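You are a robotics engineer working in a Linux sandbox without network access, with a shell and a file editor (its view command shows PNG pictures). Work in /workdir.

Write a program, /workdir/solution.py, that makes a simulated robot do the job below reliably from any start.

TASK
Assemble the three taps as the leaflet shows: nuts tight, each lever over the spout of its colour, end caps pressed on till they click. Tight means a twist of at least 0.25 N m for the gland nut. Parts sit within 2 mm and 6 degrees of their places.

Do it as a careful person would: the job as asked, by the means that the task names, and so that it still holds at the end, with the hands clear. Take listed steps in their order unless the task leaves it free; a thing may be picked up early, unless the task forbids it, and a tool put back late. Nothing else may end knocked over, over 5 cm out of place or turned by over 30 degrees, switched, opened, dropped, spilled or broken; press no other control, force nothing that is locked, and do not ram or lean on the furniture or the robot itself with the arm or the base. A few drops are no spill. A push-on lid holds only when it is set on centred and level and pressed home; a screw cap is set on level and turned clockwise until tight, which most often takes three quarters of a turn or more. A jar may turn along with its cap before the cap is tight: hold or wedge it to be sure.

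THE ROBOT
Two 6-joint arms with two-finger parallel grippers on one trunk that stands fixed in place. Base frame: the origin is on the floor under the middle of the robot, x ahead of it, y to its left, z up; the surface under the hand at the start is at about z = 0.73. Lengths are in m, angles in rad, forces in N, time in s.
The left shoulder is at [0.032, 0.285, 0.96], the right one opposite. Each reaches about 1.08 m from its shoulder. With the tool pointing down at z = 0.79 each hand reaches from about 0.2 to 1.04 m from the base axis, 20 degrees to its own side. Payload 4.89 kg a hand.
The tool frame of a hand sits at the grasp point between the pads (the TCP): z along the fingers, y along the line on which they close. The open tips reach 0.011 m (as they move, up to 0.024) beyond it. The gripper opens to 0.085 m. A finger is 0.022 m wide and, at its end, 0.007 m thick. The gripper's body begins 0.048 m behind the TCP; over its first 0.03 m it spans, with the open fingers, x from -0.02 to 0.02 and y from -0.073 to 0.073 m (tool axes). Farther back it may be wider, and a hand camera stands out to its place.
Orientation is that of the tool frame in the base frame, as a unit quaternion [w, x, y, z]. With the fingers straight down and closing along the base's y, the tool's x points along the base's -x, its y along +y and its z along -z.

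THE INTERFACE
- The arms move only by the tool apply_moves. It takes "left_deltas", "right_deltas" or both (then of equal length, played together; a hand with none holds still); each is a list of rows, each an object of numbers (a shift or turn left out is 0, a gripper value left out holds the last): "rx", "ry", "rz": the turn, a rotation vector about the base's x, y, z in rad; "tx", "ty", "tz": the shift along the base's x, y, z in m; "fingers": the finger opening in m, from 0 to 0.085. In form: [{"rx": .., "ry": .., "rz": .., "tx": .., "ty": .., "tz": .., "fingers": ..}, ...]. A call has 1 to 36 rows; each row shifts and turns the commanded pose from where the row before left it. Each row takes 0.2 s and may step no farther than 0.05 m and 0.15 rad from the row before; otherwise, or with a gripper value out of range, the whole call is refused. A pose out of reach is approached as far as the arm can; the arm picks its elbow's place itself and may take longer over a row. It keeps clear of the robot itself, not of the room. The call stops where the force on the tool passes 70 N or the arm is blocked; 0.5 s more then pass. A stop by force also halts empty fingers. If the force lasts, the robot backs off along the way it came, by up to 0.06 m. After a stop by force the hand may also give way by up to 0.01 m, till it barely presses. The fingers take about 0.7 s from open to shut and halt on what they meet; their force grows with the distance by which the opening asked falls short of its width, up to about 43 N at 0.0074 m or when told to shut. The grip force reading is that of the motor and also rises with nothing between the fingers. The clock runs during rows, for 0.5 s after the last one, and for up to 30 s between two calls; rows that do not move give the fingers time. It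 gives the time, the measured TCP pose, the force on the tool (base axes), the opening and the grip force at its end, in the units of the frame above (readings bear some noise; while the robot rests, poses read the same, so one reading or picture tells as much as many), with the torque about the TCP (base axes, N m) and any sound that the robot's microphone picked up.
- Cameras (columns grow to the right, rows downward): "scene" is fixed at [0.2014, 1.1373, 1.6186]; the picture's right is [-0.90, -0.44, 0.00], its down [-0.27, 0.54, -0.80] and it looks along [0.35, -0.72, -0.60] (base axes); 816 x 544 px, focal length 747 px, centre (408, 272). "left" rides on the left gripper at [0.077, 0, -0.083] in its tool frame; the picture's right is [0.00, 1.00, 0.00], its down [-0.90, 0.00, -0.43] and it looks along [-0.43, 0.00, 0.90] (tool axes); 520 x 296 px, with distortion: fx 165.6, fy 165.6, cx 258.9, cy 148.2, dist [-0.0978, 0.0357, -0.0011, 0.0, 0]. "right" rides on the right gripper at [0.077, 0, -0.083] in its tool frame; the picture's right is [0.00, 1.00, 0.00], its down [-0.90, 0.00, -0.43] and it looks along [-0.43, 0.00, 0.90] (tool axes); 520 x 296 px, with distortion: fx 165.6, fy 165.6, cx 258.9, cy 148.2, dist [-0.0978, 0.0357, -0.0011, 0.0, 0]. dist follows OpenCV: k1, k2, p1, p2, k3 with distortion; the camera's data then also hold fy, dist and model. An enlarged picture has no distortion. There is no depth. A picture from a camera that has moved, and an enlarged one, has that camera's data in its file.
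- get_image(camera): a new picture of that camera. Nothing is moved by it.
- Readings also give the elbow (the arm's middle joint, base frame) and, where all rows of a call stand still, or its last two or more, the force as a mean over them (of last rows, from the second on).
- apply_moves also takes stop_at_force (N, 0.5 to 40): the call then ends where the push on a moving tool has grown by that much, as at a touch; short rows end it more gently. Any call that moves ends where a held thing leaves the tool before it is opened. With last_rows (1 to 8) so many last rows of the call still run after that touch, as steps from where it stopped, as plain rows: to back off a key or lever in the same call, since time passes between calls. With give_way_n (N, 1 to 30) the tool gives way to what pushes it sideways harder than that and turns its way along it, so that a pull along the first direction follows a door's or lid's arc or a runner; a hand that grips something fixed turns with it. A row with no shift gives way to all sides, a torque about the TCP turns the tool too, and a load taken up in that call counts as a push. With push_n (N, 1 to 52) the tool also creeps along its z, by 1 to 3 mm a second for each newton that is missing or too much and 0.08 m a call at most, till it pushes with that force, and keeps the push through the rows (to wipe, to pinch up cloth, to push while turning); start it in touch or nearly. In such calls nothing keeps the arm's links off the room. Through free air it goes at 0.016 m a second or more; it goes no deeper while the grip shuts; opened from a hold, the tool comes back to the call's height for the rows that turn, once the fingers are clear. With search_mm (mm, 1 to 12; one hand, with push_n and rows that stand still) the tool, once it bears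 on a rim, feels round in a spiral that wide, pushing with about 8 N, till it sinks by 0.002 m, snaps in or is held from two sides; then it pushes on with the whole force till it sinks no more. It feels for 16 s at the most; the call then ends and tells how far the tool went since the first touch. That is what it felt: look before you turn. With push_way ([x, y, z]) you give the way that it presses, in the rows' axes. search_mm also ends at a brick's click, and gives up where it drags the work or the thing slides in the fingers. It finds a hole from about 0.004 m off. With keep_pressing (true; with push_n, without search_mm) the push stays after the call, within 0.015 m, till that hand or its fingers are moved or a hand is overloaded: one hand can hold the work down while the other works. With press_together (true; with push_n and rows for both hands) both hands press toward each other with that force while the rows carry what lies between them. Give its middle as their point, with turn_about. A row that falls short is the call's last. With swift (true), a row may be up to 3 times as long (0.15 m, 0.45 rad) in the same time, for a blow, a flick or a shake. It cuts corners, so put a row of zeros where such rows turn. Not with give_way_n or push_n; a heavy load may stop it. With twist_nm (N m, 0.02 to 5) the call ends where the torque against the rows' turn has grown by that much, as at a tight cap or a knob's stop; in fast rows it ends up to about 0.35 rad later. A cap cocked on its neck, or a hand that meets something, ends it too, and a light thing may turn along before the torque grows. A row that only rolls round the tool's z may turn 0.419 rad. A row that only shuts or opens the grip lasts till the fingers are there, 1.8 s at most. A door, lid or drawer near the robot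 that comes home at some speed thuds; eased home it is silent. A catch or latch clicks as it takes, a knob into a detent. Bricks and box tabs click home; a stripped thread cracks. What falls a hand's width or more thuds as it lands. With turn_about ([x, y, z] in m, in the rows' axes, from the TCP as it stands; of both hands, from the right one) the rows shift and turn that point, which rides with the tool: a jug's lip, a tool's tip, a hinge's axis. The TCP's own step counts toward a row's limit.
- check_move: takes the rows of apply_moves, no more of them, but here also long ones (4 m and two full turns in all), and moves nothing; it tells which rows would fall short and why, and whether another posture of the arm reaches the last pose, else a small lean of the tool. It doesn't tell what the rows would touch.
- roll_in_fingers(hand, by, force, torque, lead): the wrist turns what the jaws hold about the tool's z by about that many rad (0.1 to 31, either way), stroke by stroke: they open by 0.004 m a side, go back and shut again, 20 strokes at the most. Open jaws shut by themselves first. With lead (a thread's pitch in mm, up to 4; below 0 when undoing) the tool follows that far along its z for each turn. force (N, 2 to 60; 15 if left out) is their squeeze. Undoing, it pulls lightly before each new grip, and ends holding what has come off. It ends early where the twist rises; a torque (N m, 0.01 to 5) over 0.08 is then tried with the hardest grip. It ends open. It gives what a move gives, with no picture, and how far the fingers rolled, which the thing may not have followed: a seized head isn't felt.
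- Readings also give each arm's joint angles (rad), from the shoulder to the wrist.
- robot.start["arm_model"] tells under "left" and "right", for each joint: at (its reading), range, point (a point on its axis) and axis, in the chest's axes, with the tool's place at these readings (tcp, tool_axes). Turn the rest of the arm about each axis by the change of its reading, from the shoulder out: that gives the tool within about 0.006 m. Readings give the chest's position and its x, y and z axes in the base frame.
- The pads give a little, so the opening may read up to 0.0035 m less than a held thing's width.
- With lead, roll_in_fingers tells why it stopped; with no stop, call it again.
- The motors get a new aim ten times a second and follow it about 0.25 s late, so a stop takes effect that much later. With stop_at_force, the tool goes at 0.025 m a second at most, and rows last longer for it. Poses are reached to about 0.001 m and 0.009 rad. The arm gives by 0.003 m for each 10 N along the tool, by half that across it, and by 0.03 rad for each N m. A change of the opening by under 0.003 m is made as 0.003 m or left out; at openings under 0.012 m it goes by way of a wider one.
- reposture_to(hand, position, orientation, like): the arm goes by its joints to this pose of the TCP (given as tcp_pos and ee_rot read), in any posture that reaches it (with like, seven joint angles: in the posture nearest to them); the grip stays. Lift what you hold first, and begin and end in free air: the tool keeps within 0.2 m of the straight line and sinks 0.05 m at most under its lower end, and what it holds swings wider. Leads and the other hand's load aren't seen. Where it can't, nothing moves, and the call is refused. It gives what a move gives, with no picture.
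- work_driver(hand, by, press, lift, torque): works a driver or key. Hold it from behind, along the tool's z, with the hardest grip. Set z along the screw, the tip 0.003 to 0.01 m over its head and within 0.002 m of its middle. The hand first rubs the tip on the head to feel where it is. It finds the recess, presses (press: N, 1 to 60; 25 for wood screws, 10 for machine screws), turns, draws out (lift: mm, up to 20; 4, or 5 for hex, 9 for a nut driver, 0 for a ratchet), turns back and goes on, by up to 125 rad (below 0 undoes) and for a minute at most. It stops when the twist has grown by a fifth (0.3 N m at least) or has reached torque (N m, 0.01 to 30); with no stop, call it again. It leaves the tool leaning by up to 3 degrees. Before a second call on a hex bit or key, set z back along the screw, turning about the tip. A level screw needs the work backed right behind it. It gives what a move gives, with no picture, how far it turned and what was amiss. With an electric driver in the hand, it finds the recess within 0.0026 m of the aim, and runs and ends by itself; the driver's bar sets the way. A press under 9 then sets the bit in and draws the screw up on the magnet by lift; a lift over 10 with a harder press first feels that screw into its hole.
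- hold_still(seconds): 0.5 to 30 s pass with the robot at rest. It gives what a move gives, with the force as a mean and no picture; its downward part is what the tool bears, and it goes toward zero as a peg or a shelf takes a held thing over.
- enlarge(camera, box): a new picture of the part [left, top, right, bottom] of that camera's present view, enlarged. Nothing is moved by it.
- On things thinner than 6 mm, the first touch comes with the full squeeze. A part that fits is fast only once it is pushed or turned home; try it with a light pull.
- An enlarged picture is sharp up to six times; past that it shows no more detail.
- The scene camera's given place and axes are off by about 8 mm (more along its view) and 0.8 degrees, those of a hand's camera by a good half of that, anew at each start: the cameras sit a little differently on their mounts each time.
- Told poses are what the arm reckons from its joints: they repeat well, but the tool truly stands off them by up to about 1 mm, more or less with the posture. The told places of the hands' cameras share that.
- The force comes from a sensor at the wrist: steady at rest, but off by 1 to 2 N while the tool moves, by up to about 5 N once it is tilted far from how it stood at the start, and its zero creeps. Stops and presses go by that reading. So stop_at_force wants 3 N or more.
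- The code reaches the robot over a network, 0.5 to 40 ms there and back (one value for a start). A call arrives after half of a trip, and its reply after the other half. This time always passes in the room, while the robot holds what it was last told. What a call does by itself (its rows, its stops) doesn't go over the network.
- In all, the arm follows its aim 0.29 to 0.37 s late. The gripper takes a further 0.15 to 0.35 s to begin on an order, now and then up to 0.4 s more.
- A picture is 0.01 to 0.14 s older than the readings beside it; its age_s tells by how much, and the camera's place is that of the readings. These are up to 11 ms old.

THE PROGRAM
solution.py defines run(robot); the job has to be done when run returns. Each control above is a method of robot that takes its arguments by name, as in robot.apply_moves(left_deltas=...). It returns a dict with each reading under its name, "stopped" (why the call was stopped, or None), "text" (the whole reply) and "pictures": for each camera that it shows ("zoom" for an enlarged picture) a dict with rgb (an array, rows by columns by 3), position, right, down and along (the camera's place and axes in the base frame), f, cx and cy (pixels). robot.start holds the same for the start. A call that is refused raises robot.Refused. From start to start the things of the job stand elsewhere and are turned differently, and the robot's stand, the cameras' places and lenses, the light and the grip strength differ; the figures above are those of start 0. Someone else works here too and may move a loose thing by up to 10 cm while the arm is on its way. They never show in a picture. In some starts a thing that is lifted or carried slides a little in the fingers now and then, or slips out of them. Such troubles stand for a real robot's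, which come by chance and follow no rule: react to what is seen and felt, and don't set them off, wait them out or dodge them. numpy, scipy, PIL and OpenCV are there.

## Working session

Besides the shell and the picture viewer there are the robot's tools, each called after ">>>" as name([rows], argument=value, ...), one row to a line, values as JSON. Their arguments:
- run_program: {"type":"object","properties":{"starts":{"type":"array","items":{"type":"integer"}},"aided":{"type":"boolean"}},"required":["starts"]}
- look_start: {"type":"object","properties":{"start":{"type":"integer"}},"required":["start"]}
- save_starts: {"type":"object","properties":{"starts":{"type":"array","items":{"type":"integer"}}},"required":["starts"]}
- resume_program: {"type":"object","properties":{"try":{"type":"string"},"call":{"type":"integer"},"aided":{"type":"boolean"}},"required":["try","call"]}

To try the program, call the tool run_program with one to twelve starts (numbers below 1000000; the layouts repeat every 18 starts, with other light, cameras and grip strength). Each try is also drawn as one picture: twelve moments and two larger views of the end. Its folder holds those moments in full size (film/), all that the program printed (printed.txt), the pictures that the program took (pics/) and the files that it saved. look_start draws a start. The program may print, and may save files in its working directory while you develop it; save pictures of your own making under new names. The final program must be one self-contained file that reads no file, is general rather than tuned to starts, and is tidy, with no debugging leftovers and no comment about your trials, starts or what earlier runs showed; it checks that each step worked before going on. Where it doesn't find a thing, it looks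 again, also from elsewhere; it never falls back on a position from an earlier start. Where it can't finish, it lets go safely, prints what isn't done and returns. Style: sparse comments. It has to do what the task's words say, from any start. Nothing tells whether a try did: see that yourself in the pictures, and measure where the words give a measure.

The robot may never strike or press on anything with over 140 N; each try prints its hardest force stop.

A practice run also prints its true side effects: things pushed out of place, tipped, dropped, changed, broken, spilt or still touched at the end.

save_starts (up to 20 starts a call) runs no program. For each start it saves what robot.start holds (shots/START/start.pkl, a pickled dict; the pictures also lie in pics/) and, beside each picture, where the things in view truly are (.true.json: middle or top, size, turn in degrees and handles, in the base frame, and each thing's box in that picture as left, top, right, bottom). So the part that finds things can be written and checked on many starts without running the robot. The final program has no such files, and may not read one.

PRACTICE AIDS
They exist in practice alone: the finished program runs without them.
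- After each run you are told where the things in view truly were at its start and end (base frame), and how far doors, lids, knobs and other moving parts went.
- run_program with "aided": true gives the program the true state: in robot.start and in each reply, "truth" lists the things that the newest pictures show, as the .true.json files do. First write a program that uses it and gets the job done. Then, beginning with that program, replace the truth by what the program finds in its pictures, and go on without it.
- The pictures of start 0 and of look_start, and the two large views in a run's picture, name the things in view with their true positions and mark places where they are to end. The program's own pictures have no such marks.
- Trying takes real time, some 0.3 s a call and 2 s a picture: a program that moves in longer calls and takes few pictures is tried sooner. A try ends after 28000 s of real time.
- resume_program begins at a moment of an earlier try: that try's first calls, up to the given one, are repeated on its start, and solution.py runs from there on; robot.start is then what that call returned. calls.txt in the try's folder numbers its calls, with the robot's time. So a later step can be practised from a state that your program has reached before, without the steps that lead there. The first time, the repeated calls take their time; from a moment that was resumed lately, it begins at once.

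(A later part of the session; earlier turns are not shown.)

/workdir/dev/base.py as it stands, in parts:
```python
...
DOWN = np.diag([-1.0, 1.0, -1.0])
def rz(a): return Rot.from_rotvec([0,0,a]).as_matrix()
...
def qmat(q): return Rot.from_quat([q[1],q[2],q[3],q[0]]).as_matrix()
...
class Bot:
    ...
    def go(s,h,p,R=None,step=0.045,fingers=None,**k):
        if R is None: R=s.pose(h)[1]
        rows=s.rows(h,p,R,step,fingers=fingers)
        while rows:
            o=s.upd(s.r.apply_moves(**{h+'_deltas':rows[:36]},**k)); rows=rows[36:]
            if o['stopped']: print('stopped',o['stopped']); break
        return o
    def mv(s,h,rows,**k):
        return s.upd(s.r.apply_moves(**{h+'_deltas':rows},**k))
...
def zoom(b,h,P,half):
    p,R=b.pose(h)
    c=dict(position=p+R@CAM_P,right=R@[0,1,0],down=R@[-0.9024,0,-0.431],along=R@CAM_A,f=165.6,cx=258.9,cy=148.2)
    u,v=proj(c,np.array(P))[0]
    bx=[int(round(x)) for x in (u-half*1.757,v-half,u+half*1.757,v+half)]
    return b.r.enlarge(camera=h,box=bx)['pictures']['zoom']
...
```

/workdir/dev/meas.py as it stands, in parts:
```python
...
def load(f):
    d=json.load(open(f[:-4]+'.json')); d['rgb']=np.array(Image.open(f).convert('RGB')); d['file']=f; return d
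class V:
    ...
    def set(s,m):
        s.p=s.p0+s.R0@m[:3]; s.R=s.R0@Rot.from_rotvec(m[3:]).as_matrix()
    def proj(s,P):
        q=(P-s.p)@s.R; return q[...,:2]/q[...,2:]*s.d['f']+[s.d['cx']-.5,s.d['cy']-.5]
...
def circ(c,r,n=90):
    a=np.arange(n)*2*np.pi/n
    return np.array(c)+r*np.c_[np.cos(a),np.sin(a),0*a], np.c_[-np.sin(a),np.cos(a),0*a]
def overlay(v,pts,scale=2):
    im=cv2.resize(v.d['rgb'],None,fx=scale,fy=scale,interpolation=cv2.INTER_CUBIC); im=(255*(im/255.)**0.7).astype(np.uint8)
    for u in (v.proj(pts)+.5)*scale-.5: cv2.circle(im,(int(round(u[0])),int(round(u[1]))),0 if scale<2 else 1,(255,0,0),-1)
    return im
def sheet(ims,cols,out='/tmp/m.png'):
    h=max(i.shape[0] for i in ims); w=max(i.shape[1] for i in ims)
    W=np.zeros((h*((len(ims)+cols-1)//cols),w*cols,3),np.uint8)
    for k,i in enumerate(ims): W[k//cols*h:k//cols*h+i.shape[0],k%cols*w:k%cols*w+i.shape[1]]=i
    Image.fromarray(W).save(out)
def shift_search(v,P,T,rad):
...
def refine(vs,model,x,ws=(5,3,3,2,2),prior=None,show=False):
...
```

```bash
cd /workdir; cat > /tmp/a.py <<'EOF'
sys=__import__('sys'); sys.path.insert(0,'/workdir/dev')
from meas import *
np.set_printoptions(precision=2,suppress=True,linewidth=150)
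D='/workdir/runs/004_start2/pics/'
fs=sorted(glob.glob(D+'*zoom.png'))[:14]
vs=[V(load(f)) for f in fs]
def cen(x,k): 
    s={8:1,9:-1}.get(k,0); return x[6:9]-s*x[10]*np.array([np.cos(x[9]),np.sin(x[9]),0])
def rim(c,ro,ri):
    a=[circ(c,r) for r in (ro,ri)]; P=np.r_[a[0][0],a[1][0]]; T=np.r_[a[0][1],a[1][1]]; ok=abs(T[:,0])<0.95
    return P[ok],T[ok]
x=np.array([   3.23 ,  -1.77  , -4.16   , 4.2   ,  4.55 ,   7.01 , 626.34 , 301.15 , 825.39 ,1601.32 ,  94.64   ,16.5   ,  13.7 ])/1000
pr=lambda y: np.r_[y[:6]/np.r_[[.004]*3,[.008]*3],(y[9]-np.radians(92))/.003,(y[10]-.095)/.0001]
def model(y,k,v):
    v.set(y[:6]); return rim(cen(y,k),y[11],y[12])
# linear loss on prior
import meas
ls=meas.least_squares
def ls2(f,x,**k):
    def g(y):
        r=f(y); n=8; a=r[:-n]; return np.r_[np.sign(a)*np.sqrt(0.25*np.log1p(a*a/0.25))*0.1,r[-n:]]
    return ls(g,x,x_scale='jac')
meas.least_squares=ls2
x=refine(vs,model,x,prior=pr,ws=(4,3,3,2,2,2)); print(x*1000)
meas.least_squares=ls
m=x[:6]; np.save('/tmp/mount4.npy',m)
def get(ns):
    o=[V(load(D+f'{n:03d}_zoom.png')) for n in ns]
    for v in o: v.set(m)
    return o
ims=[]
def circles(name,ns,c,rz):
    vs=get(ns); rz=np.array(rz)/1000
    def mod(y,k,v):
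        a=[circ(y[:3]+[0,0,z],r) for (r,z) in zip(y[3:],rz[:,1])]; return np.vstack([i[0] for i in a]),np.vstack([i[1] for i in a])
    x=np.r_[c,rz[:,0]]
    tg=[v.proj(x[:3])+shift_search(v,*mod(x,0,v),25)[0] for v in vs]
    x[:3]=ls(lambda y:np.concatenate([v.proj(y)-t for v,t in zip(vs,tg)]),x[:3]).x
    x=refine(vs,mod,x,(4,3,2,2)); print(name,x*1000)
    for v in vs: ims.append(overlay(v,mod(x,0,v)[0],2)[:,250:790])
    return x
circles('ring',(57,60),[.702,.556,.746],[(14,0),(9.2,0)])
circles('nut',(64,67),[.501,.533,.758],[(20.3,0),(9,0)])
circles('cap',(71,74),[.481,.396,.749],[(8,0)])
circles('collar',(86,88),[.81,.131,.749],[(14.5,0),(8.5,0)])
sheet(ims,4); 
im=Image.open('/tmp/m.png'); im.resize((im.width*3//4,im.height*3//4),Image.LANCZOS).save('/tmp/m.png')
EOF
python3 /tmp/a.py | sed 's/np.float64//g'
```

```text
median |res| 0.033816396502932444
[   3.25   -2.01   -4.73    3.08    4.76    2.48  626.37  301.14  825.22 1605.77   95.     16.46   13.68]
median |res| 0.4172162872934816
ring [703.43 557.19 744.73  14.14   9.67]
median |res| 0.09427611893871585
nut [503.15 533.89 756.17  20.97   9.41]
median |res| 0.1316341190237908
cap [483.29 396.6  746.48   8.12]
median |res| 0.16691170665543748
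collar [811.59 132.36 748.1   14.92   8.59]
```

View /tmp/m.png

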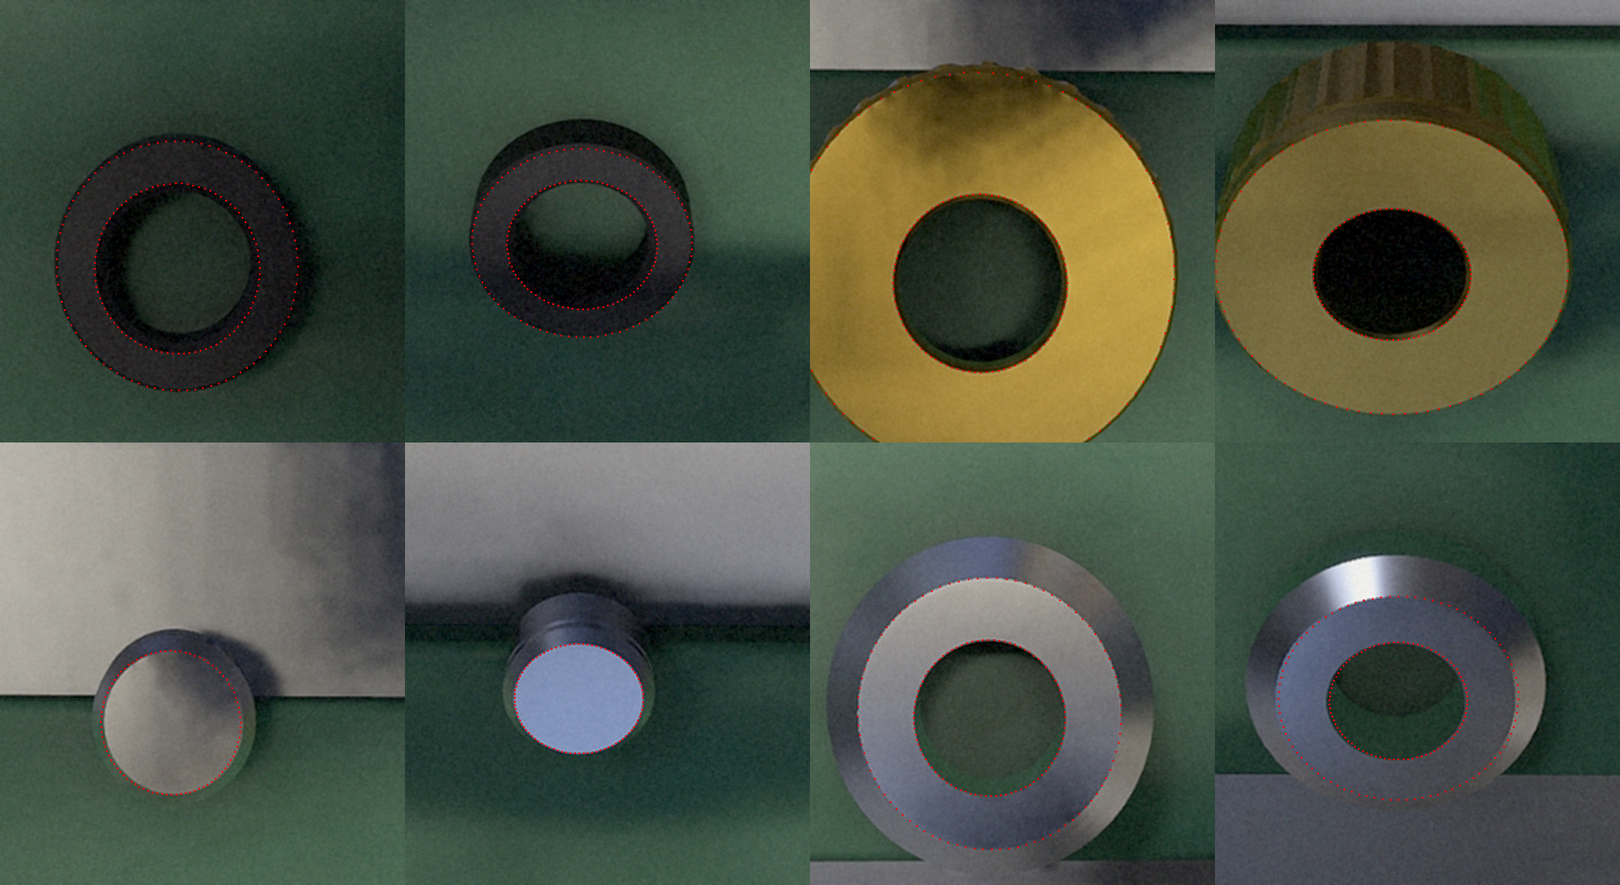

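```bash
cd /workdir; cat dev/base.py > solution.py; cat >> solution.py <<'EOF'
import os
def run(robot):
    b=Bot(robot)
    print(os.getcwd(), os.listdir('.'), os.path.exists('/workdir/dev/base.py'), os.cpu_count())
    def show(t,o,h='left'): print(t,o['clock'],o[h+'_tcp_pos'],np.round(Rot.from_matrix(qmat(o[h+'_ee_rot'])@DOWN.T).as_rotvec(),4),'F',o[h+'_wrist_force'],'M',o[h+'_moment'],o[h+'_opening'],o[h+'_gripper_force'],o['stopped'])
    b.go('right',[0.5,-0.4,1.05])
    o=b.go('left',[0.70,0.35,0.95],DOWN); show('at',o)
    for k in range(3): show('zero',b.mv('left',[dict(tx=0)]))
    for k in range(4): show('+0.2mm',b.mv('left',[dict(tx=0.0002)]))
    for k in range(3): show('ry .004',b.mv('left',[dict(ry=0.004)]))
    for k in range(3): show('ry -.004',b.mv('left',[dict(ry=-0.004)]))
    for k in range(3): show('rz .004',b.mv('left',[dict(rz=0.004)]))
    for k in range(3): show('rz -.004',b.mv('left',[dict(rz=-0.004)]))
    # touch mat
    for w in (0.0,0.02,0.03,0.045,0.06):
        o=b.go('left',[0.70,0.45,0.775],DOWN,fingers=w); b.mv('left',[dict(fingers=w)])
        o=b.mv('left',[dict(tz=-0.002)]*14,stop_at_force=3); show('touch %g'%w,o)
        b.mv('left',[dict(tz=0.015)])
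    print(o['text'])
    o=b.go('left',[0.70,0.45,0.95],DOWN,fingers=0.06)
    o=b.go('left',[0.755,0.107,0.95],DOWN); robot.get_image(camera='left')
    o=b.go('left',[0.755,0.107,0.82],DOWN); show('down',o)
    o=b.mv('left',[dict(fingers=0.0)]); show('grip',o)
    for k in range(4):
        o=b.mv('left',[dict(tx=-0.002)]*4+[{}]*3,stop_at_force=40); show('pull',o)
    o=b.mv('left',[dict(tz=0.002)]*4+[{}]*3,stop_at_force=40); show('lift',o)
    o=b.mv('left',[dict(tz=-0.002)]*4+[{}]*3,stop_at_force=40); show('lower',o)
    o=b.mv('left',[dict(fingers=0.06)])
    b.mv('left',[dict(tz=0.04)]*3)
EOF
```

```text
(no output)
```

>>> run_program(starts=[6])

```text
start 6: the program ran to its end; ended at 62 s after 54 calls; force stops 0; side effects: none; picture: runs/006_start6/film.png
truly, at the start (base frame, m): tap bar middle [0.849, 0.084, 0.782], turned -3.0 degrees; tap cartridge middle [0.823, 0.355, 0.774], turned -17.0 degrees; sealing ring middle [0.978, 0.402, 0.742], turned -148.0 degrees; chrome collar middle [0.937, -0.021, 0.743], turned -91.0 degrees; white lever middle [0.796, -0.116, 0.745], turned -125.0 degrees; tap cartridge middle [1.007, 0.578, 0.774], turned 88.0 degrees; sealing ring middle [0.861, 0.632, 0.742], turned -145.0 degrees; chrome collar middle [0.873, -0.088, 0.743], turned -100.0 degrees; orange lever middle [0.918, -0.229, 0.745], turned -4.0 degrees; tap cartridge middle [0.918, 0.533, 0.774], turned 27.0 degrees; sealing ring middle [0.866, 0.546, 0.742], turned 76.0 degrees; chrome collar middle [1.014, -0.081, 0.743], turned -111.0 degrees; blue lever middle [0.904, 0.215, 0.745], turned 170.0 degrees; gland nut middle [0.766, 0.287, 0.748], turned 65.0 degrees; end cap middle [0.688, 0.198, 0.743], turned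 173.0 degrees; gland nut middle [0.713, 0.476, 0.748], turned -48.0 degrees
truly, at the end (base frame, m): tap bar middle [0.846, 0.086, 0.782], turned -3.0 degrees; tap cartridge middle [0.823, 0.355, 0.774], turned -17.0 degrees; sealing ring middle [0.978, 0.402, 0.742], turned -148.0 degrees; chrome collar middle [0.937, -0.021, 0.743], turned -91.0 degrees; white lever middle [0.796, -0.116, 0.745], turned -125.0 degrees; tap cartridge middle [1.007, 0.578, 0.774], turned 88.0 degrees; sealing ring middle [0.861, 0.632, 0.742], turned -145.0 degrees; chrome collar middle [0.873, -0.088, 0.743], turned -100.0 degrees; orange lever middle [0.918, -0.229, 0.745], turned -4.0 degrees; tap cartridge middle [0.918, 0.533, 0.774], turned 27.0 degrees; sealing ring middle [0.866, 0.546, 0.742], turned 76.0 degrees; chrome collar middle [1.014, -0.081, 0.743], turned -111.0 degrees; blue lever middle [0.904, 0.215, 0.745], turned 170.0 degrees; gland nut middle [0.766, 0.287, 0.748], turned 65.0 degrees; end cap middle [0.688, 0.198, 0.743], turned 173.0 degrees; gland nut middle [0.714, 0.477, 0.748], turned -47.0 degrees
 35.1 [0.7002, 0.4499, 0.7796] [0.004 0.002 0.004] F [-2.4, -0.9, 3.5] M [0.09, 0.0, 0.05] 0.0453 0.6 stopped in row 3 (left hand): the force on the tool changed by as much as was asked; the commanded pose now lies on the row's line, as far along as the tool got
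touch 0.06 39.3 [0.7, 0.4506, 0.7767] [0.008 0.    0.008] F [-0.7, -0.8, 0.7] M [0.11, -0.07, -0.01] 0.0605 0.1 stopped in row 3 (left hand): the force on the tool changed by as much as was asked; the commanded pose now lies on the row's line, as far along as the tool got
clock: 39.3
left_tcp_pos: [0.7, 0.4506, 0.7767]
left_ee_rot: [0.0, -0.004, 1.0, 0.004]
left_wrist_force: [-0.7, -0.8, 0.7]
left_moment: [0.11, -0.07, -0.01]
left_opening: 0.0605
left_gripper_force: 0.1
left_joint angles: [-0.255, 0.641, 0.0, 1.733, 2.375, 1.578, -0.25]
left_elbow: [0.3078, 0.4781, 1.3009]
right_tcp_pos: [0.5, -0.3999, 1.0498]
right_ee_rot: [-0.001, -0.001, 1.0, 0.0]
right_wrist_force: [-0.1, 0.0, 0.1]
right_moment: [0.02, -0.01, -0.03]
right_opening: 0.0853
right_gripper_force: 0.0
right_joint angles: [-0.262, -0.145, 0.0, 1.944, 1.798, 1.573, -0.265]
right_elbow: [0.0021, -0.397, 1.381]
left joints allow a turn about the tool's z of: [2.793, -3.316]
chest position: [-0.0001, 0.0, 0.9601]
chest axes: [[1.0, 0.0, 0.0], [0.0, 1.0, 0.0], [0.0, 0.0, 1.0]]
stopped in row 3 (left hand): the force on the tool changed by as much as was asked; the commanded pose now lies on the row's line, as far along as the tool got
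down 45.2 [0.7551, 0.1075, 0.8203] [ 0.    -0.006  0.008] F [-0.3, -0.7, 0.1] M [0.12, -0.03, 0.0] 0.0601 0.0 None
grip 47.2 [0.7552, 0.1029, 0.8213] [-0.008 -0.006  0.002] F [1.5, -10.8, 1.6] M [-0.08, -0.04, 0.05] 0.0372 22.9 None
pull 49.3 [0.7523, 0.1037, 0.8214] [-0.01  -0.022  0.   ] F [17.7, -12.3, -0.1] M [-0.25, -0.39, -0.1] 0.0372 23.5 None
pull 51.3 [0.7442, 0.1045, 0.8215] [-0.008 -0.02  -0.004] F [17.1, -8.8, -0.3] M [-0.17, -0.3, -0.18] 0.0369 22.3 None
pull 53.3 [0.7363, 0.1057, 0.8216] [-0.008 -0.02   0.004] F [16.4, -7.5, -0.3] M [-0.09, -0.28, -0.04] 0.0369 22.6 None
pull 55.1 [0.7211, 0.1067, 0.8214] [0.    0.002 0.004] F [-0.4, -0.2, 0.3] M [0.04, -0.05, -0.01] 0.0 18.5 stopped in row 5 (left hand): the held thing left the tool; the commanded pose is now the measured one
lift 57.2 [0.7211, 0.1068, 0.8289] [0.    0.002 0.004] F [0.0, 0.1, -0.5] M [-0.01, 0.01, -0.01] 0.0 18.1 None
lower 59.2 [0.7213, 0.1066, 0.821] [0.    0.002 0.004] F [-0.3, -0.3, 0.3] M [0.05, -0.02, 0.01] 0.0 13.5 None
```

```bash
cd /workdir; head -26 runs/006_start6/printed.txt | cut -c1-170
```

```text
/workdir/runs/006_start6 ['.link', 'solution.py', 'printed.txt', 'pics'] True 2
at 3.3 [0.7, 0.3497, 0.9497] [-0.004  0.004  0.   ] F [-0.1, 0.2, 0.1] M [-0.04, 0.0, -0.01] 0.0853 0.0 None
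zero 4.1 [0.7, 0.3499, 0.9495] [-0.002  0.002  0.   ] F [-0.2, 0.0, -0.1] M [0.0, -0.01, 0.0] 0.0853 0.2 None
zero 5.0 [0.7, 0.3499, 0.9496] [-0.002  0.002  0.   ] F [-0.3, 0.1, -0.3] M [0.0, -0.02, -0.01] 0.0853 0.0 None
zero 5.8 [0.7, 0.3499, 0.9495] [-0.002  0.002  0.   ] F [-0.1, 0.1, 0.0] M [-0.01, 0.02, 0.0] 0.0853 0.1 None
+0.2mm 6.6 [0.7, 0.3499, 0.9495] [-0.002  0.002  0.   ] F [-0.2, -0.3, -0.1] M [0.05, 0.0, 0.0] 0.0853 0.0 None
+0.2mm 7.5 [0.7, 0.3499, 0.9495] [-0.002  0.002  0.   ] F [-0.2, -0.2, -0.1] M [0.03, -0.01, 0.0] 0.0853 0.0 None
+0.2mm 8.3 [0.701, 0.3501, 0.9496] [-0.002  0.002  0.   ] F [0.1, 0.2, 0.2] M [-0.02, 0.03, 0.01] 0.0853 0.0 None
+0.2mm 9.2 [0.7011, 0.3503, 0.9495] [-0.002  0.002  0.   ] F [-0.4, 0.1, 0.2] M [-0.01, -0.03, 0.01] 0.0853 0.1 None
ry .004 10.0 [0.7011, 0.3503, 0.9495] [-0.002  0.002  0.   ] F [-0.2, -0.2, 0.3] M [0.03, -0.01, 0.01] 0.0853 0.0 None
ry .004 10.8 [0.7011, 0.3503, 0.9495] [-0.002  0.002  0.   ] F [-0.4, 0.0, 0.0] M [0.01, -0.03, 0.0] 0.0853 0.0 None
ry .004 11.7 [0.7013, 0.3502, 0.9496] [0.002 0.012 0.   ] F [-0.8, 0.1, -0.2] M [0.02, -0.11, 0.02] 0.0853 0.0 None
ry -.004 12.5 [0.7012, 0.3502, 0.9495] [0.002 0.012 0.   ] F [-0.6, 0.1, -0.4] M [0.01, -0.07, 0.02] 0.0853 0.1 None
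ry -.004 13.3 [0.7009, 0.3503, 0.9494] [-0.002  0.002  0.   ] F [-0.5, -0.1, 0.0] M [0.02, -0.06, -0.01] 0.0853 0.2 None
ry -.004 14.2 [0.7011, 0.3503, 0.9496] [-0.002  0.002  0.   ] F [-0.4, -0.2, 0.1] M [0.03, -0.05, 0.0] 0.0853 0.1 None
rz .004 15.0 [0.7011, 0.3503, 0.9495] [-0.002  0.002  0.   ] F [-0.2, -0.2, 0.0] M [0.03, -0.03, 0.0] 0.0853 0.0 None
rz .004 15.8 [0.7011, 0.3503, 0.9495] [-0.002  0.002  0.008] F [0.0, -0.3, 0.2] M [0.05, -0.01, 0.0] 0.0853 0.0 None
rz .004 16.7 [0.7011, 0.3503, 0.9495] [-0.002  0.002  0.008] F [-0.3, -0.3, 0.1] M [0.06, -0.06, 0.0] 0.0853 0.0 None
rz -.004 17.5 [0.7011, 0.3503, 0.9495] [-0.002  0.002  0.008] F [0.0, -0.5, 0.0] M [0.07, -0.01, 0.0] 0.0853 0.2 None
rz -.004 18.4 [0.7011, 0.3503, 0.9495] [-0.002  0.002  0.008] F [-0.2, -0.3, -0.1] M [0.06, -0.03, 0.0] 0.0853 0.0 None
rz -.004 19.2 [0.701, 0.3503, 0.9495] [-0.002  0.002  0.   ] F [-0.3, -0.1, 0.2] M [0.01, -0.04, 0.0] 0.0853 0.2 None
touch 0 22.7 [0.7005, 0.4495, 0.776] [ 0.    -0.006 -0.002] F [0.1, -0.9, 0.8] M [0.06, -0.03, 0.0] 0.0 18.2 stopped in row 3 (left hand): the force on the tool changed b
touch 0.02 26.9 [0.7003, 0.4507, 0.7805] [0.006 0.    0.   ] F [-2.0, -0.7, 3.5] M [0.0, -0.04, 0.01] 0.0217 0.1 stopped in row 3 (left hand): the force on the tool chang
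touch 0.03 30.9 [0.7001, 0.4512, 0.7814] [0.002 0.002 0.002] F [-1.0, -1.3, 3.4] M [0.08, 0.03, 0.04] 0.0304 0.0 stopped in row 2 (left hand): the force on the tool chang
touch 0.045 35.1 [0.7002, 0.4499, 0.7796] [0.004 0.002 0.004] F [-2.4, -0.9, 3.5] M [0.09, 0.0, 0.05] 0.0453 0.6 stopped in row 3 (left hand): the force on the tool chang
touch 0.06 39.3 [0.7, 0.4506, 0.7767] [0.008 0.    0.008] F [-0.7, -0.8, 0.7] M [0.11, -0.07, -0.01] 0.0605 0.1 stopped in row 3 (left hand): the force on the tool change
```

View /workdir/runs/006_start6/film.png

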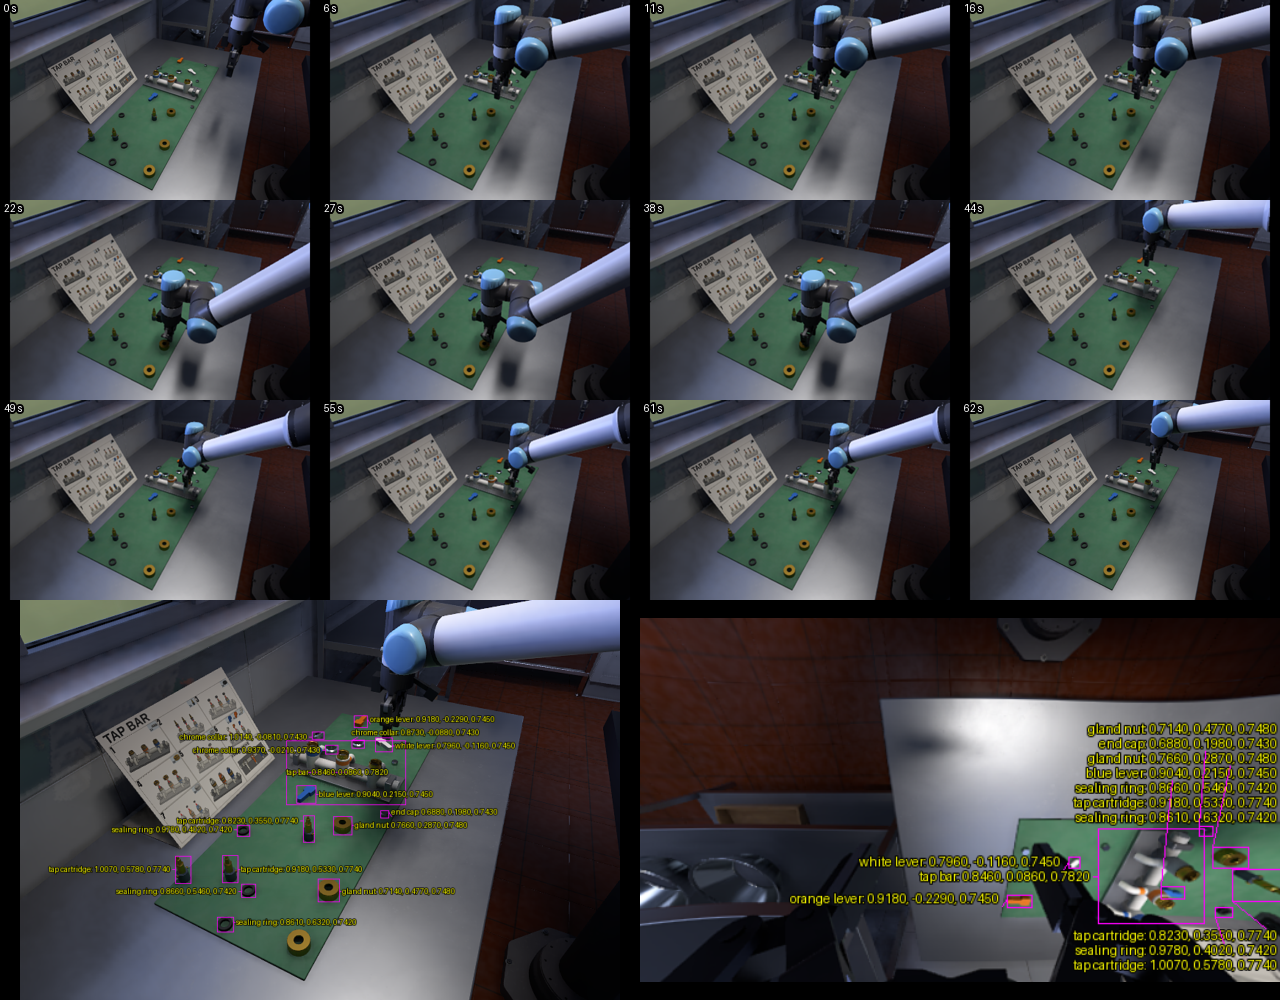

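```bash
cd /workdir; mkdir -p src; cat > src/10_geometry.py <<'EOF'
import itertools
import math

import cv2
import numpy as np
from scipy.optimize import least_squares
from scipy.spatial.transform import Rotation

MM = 0.001
DEG = math.pi / 180
UP = np.array([0.0, 0.0, 1.0])


class Trouble(Exception):
    """A step did not work."""


# ---------------------------------------------------------------- poses (4 x 4)

def pose(place=(0, 0, 0), axes=None):
    T = np.eye(4)
    T[:3, 3] = place
    if axes is not None:
        T[:3, :3] = axes
    return T


def turn(vector):
    return cv2.Rodrigues(np.array(vector, float))[0]


def turn_vector(axes):
    return Rotation.from_matrix(axes[:3, :3]).as_rotvec()


def spin(angle):
    return turn([0, 0, angle])


def carry(T, points):
    return np.asarray(points, float) @ T[:3, :3].T + T[:3, 3]


def shifted(T, by):
    return pose(T[:3, 3] + by, T[:3, :3])


def turned(T, axes, about):
    return pose(about + axes @ (T[:3, 3] - about), axes @ T[:3, :3])


def along(angle):
    return np.array([math.cos(angle), math.sin(angle), 0.0])


def heading(vector):
    return math.atan2(vector[1], vector[0])


def wrapped(angle, period=2 * math.pi):
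    return (angle + period / 2) % period - period / 2


def between(a, b):
    return math.atan2(np.linalg.norm(np.cross(a, b)), a @ b)


def aligning(a, b):
    """The shortest turn that takes direction a to direction b."""
    axis = np.cross(a, b)
    return turn(axis * between(a, b) / max(np.linalg.norm(axis), 1e-12))


def apart(a, b):
    return math.hypot(a[0] - b[0], a[1] - b[1])


def downward(facing, lean=0.0):
    """Tool axes: the camera looks out along `facing`, and the fingers lean that way by `lean`."""
    return spin(facing) @ turn([0, -lean, 0]) @ np.diag([-1.0, 1.0, -1.0])


def inverse(T):
    return np.linalg.inv(T)

EOF
cat > src/20_vision.py <<'EOF'

# ---------------------------------------------------------------- pictures and edge fitting

class View:
    """An enlarged picture and its camera, corrected by the measured error of the mount."""

    def __init__(self, picture, mount):
        self.rgb = picture["rgb"].astype(np.float32)
        self.smooth = cv2.GaussianBlur(self.rgb, (0, 0), 0.8)
        self.size = np.array(self.rgb.shape[1::-1])
        self.f = picture["f"]
        self.centre = np.array([picture["cx"], picture["cy"]]) - 0.5
        self.told = camera_pose(picture)
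        self.hiders = []
        self.fields = {}
        self.remount(mount)

    def remount(self, mount):
        T = self.told @ pose(mount[:3], turn(mount[3:]))
        self.eye, self.axes = T[:3, 3], T[:3, :3]

    def pixel(self, points):
        q = (points - self.eye) @ self.axes
        return q[..., :2] / np.maximum(q[..., 2:], 1e-3) * self.f + self.centre

    def ray(self, uv):
        xy = (uv - self.centre) / self.f
        return np.concatenate([xy, np.ones_like(xy[..., :1])], -1) @ self.axes.T

    def on_level(self, uv, z):
        ray = self.ray(uv)
        return self.eye + ray * (z - self.eye[2]) / np.minimum(ray[..., 2:], -1e-3)

    def scale(self, point):
        """Pixels to the metre at that point."""
        return self.f / max((point - self.eye) @ self.axes[:, 2], 1e-3)

    def shows(self, uv, margin=3):
        return ((uv > margin) & (uv < self.size - 1 - margin)).all(-1)

    def sample(self, uv):
        uv = uv.astype(np.float32)
        return cv2.remap(self.smooth, uv[..., 0], uv[..., 1], cv2.INTER_LINEAR, borderMode=cv2.BORDER_REPLICATE)

    def field(self, shrink):
        if shrink not in self.fields:
            size = self.size // shrink
            whole = self.rgb[:size[1] * shrink, :size[0] * shrink]
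            self.fields[shrink] = edge_field(cv2.resize(whole, tuple(size), interpolation=cv2.INTER_AREA))
        return self.fields[shrink]

    def trace(self, shape, T, hide=True):
        """The shape's edges in sight: their points, pixels and unit normals in the picture."""
        points, ways = shape.edges(T, self.eye)
        uv = self.pixel(points)
        step = self.pixel(points + 1e-4 * ways) - uv
        length = np.linalg.norm(step, axis=1)
        keep = self.shows(uv) & (length > 0.3e-4 * self.scale(T[:3, 3]))
        for other, place in self.hiders if hide else ():
            keep[keep] = ~other.hides(carry(inverse(place), points[keep]), carry(inverse(place), self.eye))
        return points[keep], uv[keep], step[keep][:, ::-1] * [1, -1] / length[keep, None]


def camera_pose(picture):
    axes = np.array([picture["right"], picture["down"], picture["along"]]).T
    return pose(picture["position"], Rotation.from_matrix(axes).as_matrix())


def edge_field(image, valid=None):
    """Complex picture: the size is near 1 on a clear edge, the angle twice that of its normal."""
    image = cv2.GaussianBlur(image, (0, 0), 0.8)
    slope = (cv2.Sobel(image, -1, 1, 0) + 1j * cv2.Sobel(image, -1, 0, 1)) / 8
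    square, energy = (slope * slope).sum(2), (np.abs(slope) ** 2).sum(2)
    parts = cv2.GaussianBlur(np.dstack([square.real, square.imag, energy]).astype(np.float32), (0, 0), 0.8)
    grain = np.percentile(parts[..., 2] if valid is None else parts[..., 2][valid], 35)
    floor = 2.5 * grain + 0.3 + 0.15 * cv2.GaussianBlur(parts[..., 2], (0, 0), 3)
    return ((parts[..., 0] + 1j * parts[..., 1]) / (parts[..., 2] + floor)).astype(np.complex64)


def doubled(normals):
    return ((normals[:, 0] - 1j * normals[:, 1]) ** 2).astype(np.complex64)


def agreement(shape, T, views):
    """How much of the shape's edges the pictures show, from about 0 to 1."""
    total, count = 0.0, 0
    for view in views:
        _, uv, normals = view.trace(shape, T)
        u, v = np.rint(uv).astype(int).T
        total += (view.field(1)[v, u] * doubled(normals)).real.sum()
        count += max(len(uv), shape.least)
    return total / count


def slide(shape, T, view, reach):
    """The best shift of the shape across the picture: its score and the pixel of the shape's origin."""
    scale = view.scale(T[:3, 3])
    shrink = max(1, round(scale * 0.55 * MM))
    field = view.field(shrink)
    _, uv, normals = view.trace(shape, T)
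    origin = view.pixel(T[:3, 3])
    if len(uv) < shape.least / 2:
        return 0.0, origin
    stride = 1 + len(uv) // 160
    u, v = np.rint((uv[::stride] + 0.5) / shrink - 0.5).astype(int).T
    span = math.ceil(reach * scale / shrink)
    windows = np.lib.stride_tricks.sliding_window_view(np.pad(field, span + 1), (2 * span + 1,) * 2)
    scores = np.tensordot(doubled(normals[::stride]), windows[v + 1, u + 1], 1).real
    row, column = np.unravel_index(scores.argmax(), scores.shape)
    return scores.max() / max(len(u), shape.least / stride), origin + shrink * np.array([column - span, row - span])


def nearest_edges(view, uv, normals, span):
    """For each point, the distance along its normal to the likeliest edge, and that edge's weight."""
    steps = np.arange(-span - 2, span + 3)
    line = uv[:, None] + steps[:, None] * normals[:, None]
    sideways = normals[:, None, ::-1] * [1, -1]
    colours = sum(view.sample(line + k * sideways) for k in (-3, -1.5, 0, 1.5, 3)) / 5
    slope = np.linalg.norm(colours[:, 2:] - colours[:, :-2], axis=2) / 2
    before, at, after = slope[:, :-2], slope[:, 1:-1], slope[:, 2:]
    merit = np.sqrt(at) * ((at >= before) & (at > after)) * np.exp(-0.7 * (steps[2:-2] / span) ** 2)
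    pick = np.arange(len(uv)), merit.argmax(1)
    fraction = 0.5 * (before[pick] - after[pick]) / np.minimum(before[pick] - 2 * at[pick] + after[pick], -1e-6)
    weight = (merit[pick] > 0) * at[pick] ** 2 / (at[pick] ** 2 + 9)
    return steps[2:-2][pick[1]] + np.clip(fraction, -0.5, 0.5), weight


def refine(shape, T, views, play, prior=None):
    """Draws the shape onto the edges. `play` is the spread round `prior`, in shifts and turns of its own axes."""
    prior = T if prior is None else prior
    for span in (1.0, 0.8, 0.6, 0.5, 0.4, 0.3, 0.3, 0.3):
        rows, gaps, weights = [], [], []
        for view in views:
            points, uv, normals = view.trace(shape, T)
            if not len(uv):
                continue
            scale = view.scale(T[:3, 3])
            gap, weight = nearest_edges(view, uv, normals, max(2, round(span * MM * scale)))
            q = (points - view.eye) @ view.axes
            pull = np.c_[normals, -(normals * q[:, :2]).sum(1) / q[:, 2]] * view.f / q[:, 2:] @ view.axes.T
            rows.append(np.c_[pull @ T[:3, :3], np.cross(points - T[:3, 3], pull) @ T[:3, :3]])
            gaps.append(gap)
            weights.append(weight)
        if not rows:
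            break
        rows, gaps, weights = np.vstack(rows), np.concatenate(gaps), np.concatenate(weights)
        offset = inverse(T) @ prior
        back = np.r_[offset[:3, 3], turn_vector(offset)]
        stiffness = np.diag(1 / np.square(play))
        step = np.zeros(6)
        for softness in (12, 6, 3):
            w = 0.1 * weights / (1 + ((gaps - rows @ step) / (softness * span * 0.7)) ** 2)
            step = np.linalg.solve(rows.T @ (rows * w[:, None]) + stiffness, rows.T @ (w * gaps) + stiffness @ back)
        T = T @ pose(step[:3], turn(step[3:]))
    return T


def locate(shape, guesses, views, reach, play, tries=4):
    """Searches within `reach` of each guessed pose; gives the best pose and its agreement."""
    starts = []
    for guess in guesses:
        score, normal, target = 0.0, np.eye(3) * 1e-3, guess[:3, 3] * 1e-3
        for view in views:
            part, uv = slide(shape, guess, view, reach)
            ray = view.ray(uv) / np.linalg.norm(view.ray(uv))
            across = np.eye(3) - np.outer(ray, ray)
            score, normal, target = score + part, normal + across, target + across @ view.eye
        starts.append((score, pose(np.linalg.solve(normal, target), guess[:3, :3])))
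    starts.sort(key=lambda start: -start[0])
    fits = [refine(shape, T, views, play) for _, T in starts[:tries]]
    scores = [agreement(shape, T, views) for T in fits]
    return fits[int(np.argmax(scores))], max(scores)

EOF
cat > src/30_shapes.py <<'EOF'

# ---------------------------------------------------------------- the things' shapes (given in mm)

class Shape:
    """Edges to look for, and the solids that can hide them.

    tubes: (inner radius, outer radius, z0, z1); blocks: (x0, x1, y0, y1, z0, z1);
    lines: polylines; walls: (radius, z0, z1), whose outline depends on the view.
    """

    def __init__(self, tubes=(), blocks=(), lines=(), walls=()):
        self.tubes = np.array(tubes, float).reshape(-1, 4) * MM
        self.blocks = np.array(blocks, float).reshape(-1, 3, 2) * MM
        self.walls = np.array(walls, float).reshape(-1, 3) * MM
        self.points, self.ways = np.zeros((2, 0, 3))
        for line in lines:
            for a, b in itertools.pairwise(np.array(line, float)):
                length = np.linalg.norm(b - a)
                count = max(1, round(length))
                shares = (np.arange(count)[:, None] + 0.5) / count
                self.points = np.r_[self.points, (a + shares * (b - a)) * MM]
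                self.ways = np.r_[self.ways, [(b - a) / length] * count]
        self.least = max(20, len(self.points) // 4)

    def hides(self, points, eye):
        """Whether the solids lie between each point and the eye, all in the shape's axes."""
        rays = eye - points
        rays /= np.linalg.norm(rays, axis=1)[:, None]
        hidden = np.zeros(len(points), bool)
        skin = 0.25 * MM
        with np.errstate(divide="ignore", invalid="ignore"):
            for block in self.blocks:
                ends = np.sort((block + [skin, -skin] - points[..., None]) / rays[..., None], 2)
                hidden |= np.maximum(ends[..., 0].max(1), 0) < ends[..., 1].min(1)
            flat = (rays[:, :2] ** 2).sum(1)
            nearest = -(points[:, :2] * rays[:, :2]).sum(1) / flat
            for inner, outer, z0, z1 in self.tubes:
                ends = np.sort((np.array([z0 + skin, z1 - skin]) - points[:, 2:]) / rays[:, 2:], 1)
                ends[:, 0] = np.maximum(ends[:, 0], 0)
                ranges = np.c_[ends, np.clip(nearest, ends[:, 0], ends[:, 1])]
                radii = np.linalg.norm(points[:, None, :2] + ranges[..., None] * rays[:, None, :2], axis=2)
                hidden |= (ends[:, 0] < ends[:, 1]) & (radii.min(1) < outer - skin) & (radii.max(1) > inner + skin)
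        return hidden

    def edges(self, T, eye):
        eye = carry(inverse(T), eye)
        points, ways = [self.points], [self.ways]
        for radius, z0, z1 in self.walls:
            if math.hypot(*eye[:2]) > 1.5 * radius:
                heights = np.arange(z0 + MM / 2, z1, MM)[:, None]
                for side in (-1, 1):
                    angle = heading(eye) + side * math.acos(radius / math.hypot(*eye[:2]))
                    points.append(radius * along(angle) + heights * UP)
                    ways.append(np.tile(UP, (len(heights), 1)))
        points, ways = np.vstack(points), np.vstack(ways)
        seen = ~self.hides(points, eye)
        return carry(T, points[seen]), ways[seen] @ T[:3, :3].T


def arc(radius, z, first=0.0, last=360.0, centre=(0, 0)):
    angles = np.radians(np.linspace(first, last, 2 + round(abs(last - first) * DEG * radius)))
    return np.c_[centre[0] + radius * np.cos(angles), centre[1] + radius * np.sin(angles), np.full_like(angles, z)]


RIM = Shape(lines=[arc(r, 0, a + 16, a + 164) for r in (16.5, 13.7) for a in (0, 180)])

EOF
cat > src/40_arm.py <<'EOF'

# ---------------------------------------------------------------- one arm with its camera

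class Arm:
    def __init__(self, robot, readings, side):
        self.robot, self.readings, self.side = robot, readings, side
        model = robot.start["arm_model"][side]
        chest = pose(readings["chest position"], np.array(readings["chest axes"]).T)
        self.used = [i for i, axis in enumerate(model["axis"]) if any(axis)]
        self.zero = np.array(model["at"])[self.used]
        self.limits = np.array(model["range"])[self.used] + [0.08, -0.08]
        self.limits[2, 0] += 0.15
        self.hinges = carry(chest, model["point"])[self.used]
        self.hinge_axes = np.array(model["axis"])[self.used] @ chest[:3, :3].T
        self.zero_tool = chest @ pose(model["tcp"], Rotation.from_matrix(np.array(model["tool_axes"]).T).as_matrix())
        self.base = self.hinges[0]
        picture = robot.start["pictures"][side]
        self.lens = picture
        self.camera = inverse(self.tool) @ camera_pose(picture)
        self.mount = np.zeros(6)

    def reading(self, name):
        return np.array(self.readings[f"{self.side}_{name}"])

    @property
    def tool(self):
        w, x, y, z = self.reading("ee_rot")
        return pose(self.reading("tcp_pos"), Rotation.from_quat([x, y, z, w]).as_matrix())

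    @property
    def joints(self):
        return self.reading("joint angles")[self.used]

    def forward(self, joints):
        """The tool's pose at these joint angles, and its Jacobian."""
        T, hinges, axes = np.eye(4), [], []
        for hinge, axis, angle in zip(self.hinges, self.hinge_axes, joints - self.zero):
            hinges.append(carry(T, hinge))
            axes.append(T[:3, :3] @ axis)
            T = T @ turned(np.eye(4), turn(axis * angle), hinge)
        T = T @ self.zero_tool
        return T, np.c_[np.cross(axes, T[:3, 3] - np.array(hinges)), axes].T

    def solve(self, goal):
        """The joint angles for this pose, or None where it is out of easy reach."""
        joints = self.zero.copy()
        joints[0] += self.hinge_axes[0, 2] * (heading(goal[:3, 3] - self.base)
                                              - heading(self.zero_tool[:3, 3] - self.base))
        joints[5] += turn_vector(inverse(self.forward(joints)[0]) @ goal)[2] * self.roll_sign
        for _ in range(25):
            T, jacobian = self.forward(joints)
            error = np.r_[goal[:3, 3] - T[:3, 3], turn_vector(goal[:3, :3] @ T[:3, :3].T)]
            if np.abs(error).max() < 1e-4:
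                joints[5] = wrapped(joints[5])
                inside = ((joints > self.limits[:, 0]) & (joints < self.limits[:, 1])).all()
                return joints if inside and 0.4 < joints[4] < 2.75 else None
            step = np.linalg.solve(jacobian.T @ jacobian + 1e-5 * np.eye(6), jacobian.T @ error)
            joints += step / max(1, np.abs(step).max() / 0.5)
            joints[2] = max(joints[2], 0.1)
        return None

    @property
    def roll_sign(self):
        return np.sign(self.hinge_axes[5] @ self.zero_tool[:3, 2])

    def reaches(self, *goals):
        return all(self.solve(goal) is not None for goal in goals)

    def call(self, control, **arguments):
        reply = getattr(self.robot, control)(**arguments)
        self.readings.update(reply)
        return reply

    def rows(self, rows, **options):
        """Plays the rows; tells why they were stopped, if they were."""
        for first in range(0, len(rows), 36):
            stopped = self.call("apply_moves", **{f"{self.side}_deltas": rows[first:first + 36]}, **options)["stopped"]
            if stopped:
                return stopped
        return None

    def path(self, goals, stride):
        """Rows along straight lines through the goals, turning the way that the wrist allows."""
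        rows, T, joints = [], self.tool, self.joints
        for goal in goals:
            ahead = self.solve(goal)
            way = goal[:3, 3] - T[:3, 3]
            relative = T[:3, :3].T @ goal[:3, :3]
            swing = aligning(UP, relative[:, 2])
            roll = turn_vector(swing.T @ relative)[2]
            if ahead is not None:
                by_joint = (ahead[5] - joints[5]) * self.roll_sign
                roll += 2 * math.pi * round((by_joint - roll) / (2 * math.pi)) if abs(roll) > 0.5 else 0
                joints = ahead
            swing = turn_vector(swing)
            count = math.ceil(max(np.linalg.norm(way) / stride, math.hypot(roll, *swing) / 0.14, 1))
            last = T[:3, :3]
            for share in np.arange(1, count + 1) / count:
                axes = T[:3, :3] @ turn(swing * share) @ spin(roll * share)
                rows.append(row(way / count, turn_vector(axes @ last.T)))
                last = axes
            T = goal
        return rows

    def go(self, *goals, stride=0.045, fingers=None, **options):
        rows = self.path(goals, stride)
        if fingers is not None:
            rows[0]["fingers"] = fingers
        return self.rows(rows, **options)

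    def grip(self, opening):
        self.rows([{"fingers": float(np.clip(opening, 0, 0.085))}])
        return float(self.reading("opening"))

    def box(self, tool, points):
        """The part of the camera's picture that holds these points, were the tool there."""
        x, y, z = carry(inverse(tool @ self.camera @ pose(self.mount[:3], turn(self.mount[3:]))), points).T
        x, y = x / np.maximum(z, 1e-3), y / np.maximum(z, 1e-3)
        k1, k2 = self.lens["dist"][:2]
        squared = np.minimum(x * x + y * y, 3)
        bend = self.lens["f"] * (1 + k1 * squared + k2 * squared ** 2)
        u, v = self.lens["cx"] + bend * x, self.lens["cy"] + bend * y
        return np.array([u.min(), v.min(), u.max(), v.max()])

    def look(self, point, radius):
        """An enlarged picture of what lies within `radius` of the point."""
        camera = self.tool @ self.camera
        box = self.box(self.tool, point + radius * np.r_[camera[:3, :2].T, -camera[:3, :2].T])
        size = np.array(self.lens["rgb"].shape[1::-1])
        half = np.minimum(size / 2, size * max((box[2:] - box[:2]) / size / 2))
        middle = np.clip((box[:2] + box[2:]) / 2, half, size - half)
        box = np.rint(np.r_[middle - half, middle + half]).astype(int).tolist()
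        return View(self.robot.enlarge(camera=self.side, box=box)["pictures"]["zoom"], self.mount)


def row(shift=(0, 0, 0), rotation=(0, 0, 0)):
    return dict(zip(("tx", "ty", "tz", "rx", "ry", "rz"), map(float, (*shift, *rotation))))

EOF
cat > dev/build.sh <<'EOF'
#!/bin/bash
# build.sh [extra dev files...] : concatenates src (+ extras) into solution.py
cd /workdir; cat src/*.py > dev/lib.py; cat dev/lib.py "$@" > solution.py; python3 -m py_compile solution.py
EOF
chmod +x dev/build.sh; python3 --version
cat > /tmp/t.py <<'EOF'
def run(robot):
    R=dict(robot.start); L=Arm(robot,R,'left'); Rt=Arm(robot,R,'right')
    bar=[t for t in robot.start['truth'] if t['name']=='tap bar'][0]
    for a in (L,Rt): a.robot.enlarge(camera=a.side,box=[60,60,460,290])
    Rt.go(pose([0.45,-0.55,1.05],downward(0)))
    for x,ys in ((0.58,(0.72,0.42,0.12)),(0.78,(0.12,0.42,0.72)),(0.98,(0.72,0.42,0.12))):
        for y in ys:
            for back in np.arange(0,0.4,0.02):
                d=np.array([x,y,0])-L.base*[1,1,0]; d/=np.linalg.norm(d)
                T=pose(np.array([x+0.077,y,0.98])-back*d,downward(0))
                if L.reaches(T): break
            print(L.go(T),T[:3,3],L.tool[:3,3],back)
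            L.look(np.array([x,y,0.74]),0.125)
    L.go(pose([0.45,0.65,1.05],downward(0)))
    for x in (0.58,0.78,0.98):
        y=-0.2
        for back in np.arange(0,0.4,0.02):
            d=np.array([x,y,0])-Rt.base*[1,1,0]; d/=np.linalg.norm(d)
            T=pose(np.array([x+0.077,y,0.98])-back*d,downward(0))
            if Rt.reaches(T): break
        print(Rt.go(T),T[:3,3],Rt.tool[:3,3],back)
        Rt.look(np.array([x,y,0.74]),0.125)
EOF
dev/build.sh /tmp/t.py; python3 - <<'EOF'
import sys,pickle,time; sys.path.insert(0,'/workdir/dev')
from lib import *
class R: pass
r=R(); r.start=pickle.load(open('/workdir/shots/0/start.pkl','rb'))
for s in ('left','right'):
    a=Arm(r,dict(r.start),s); print(a.solve(a.tool),a.joints,a.roll_sign)
a=Arm(r,dict(r.start),'left')
t=time.time()
for p in ([0.94,0.10,0.87],[0.92,0.10,0.93],[0.90,0.10,0.93],[0.89,0.10,0.93],[1.0,0.42,0.76],[0.97,0.42,0.76]): print(a.solve(pose(p,downward(0))), a.solve(pose(p,downward(2.5,0.2))))
print(time.time()-t)
EOF
```

```text
Python 3.13.15
[0.20384398 0.05551596 1.73656853 1.7922961  1.57079564 0.20377395] [0.204 0.056 1.737 1.792 1.571 0.204] -1.0
[ 0.14211173 -0.02458415  1.70129238  1.67864963  1.57110451  0.14211159] [ 0.141 -0.024  1.702  1.677  1.571  0.141] 1.0
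None None
None None
None None
[0.21670801 1.16052005 0.30157287 1.46230467 1.57079563 0.21663799] None
None None
[-0.14784418  1.32943667  0.39382535  1.7234737   1.57079563 -0.14791419] None
0.08418965339660645
```

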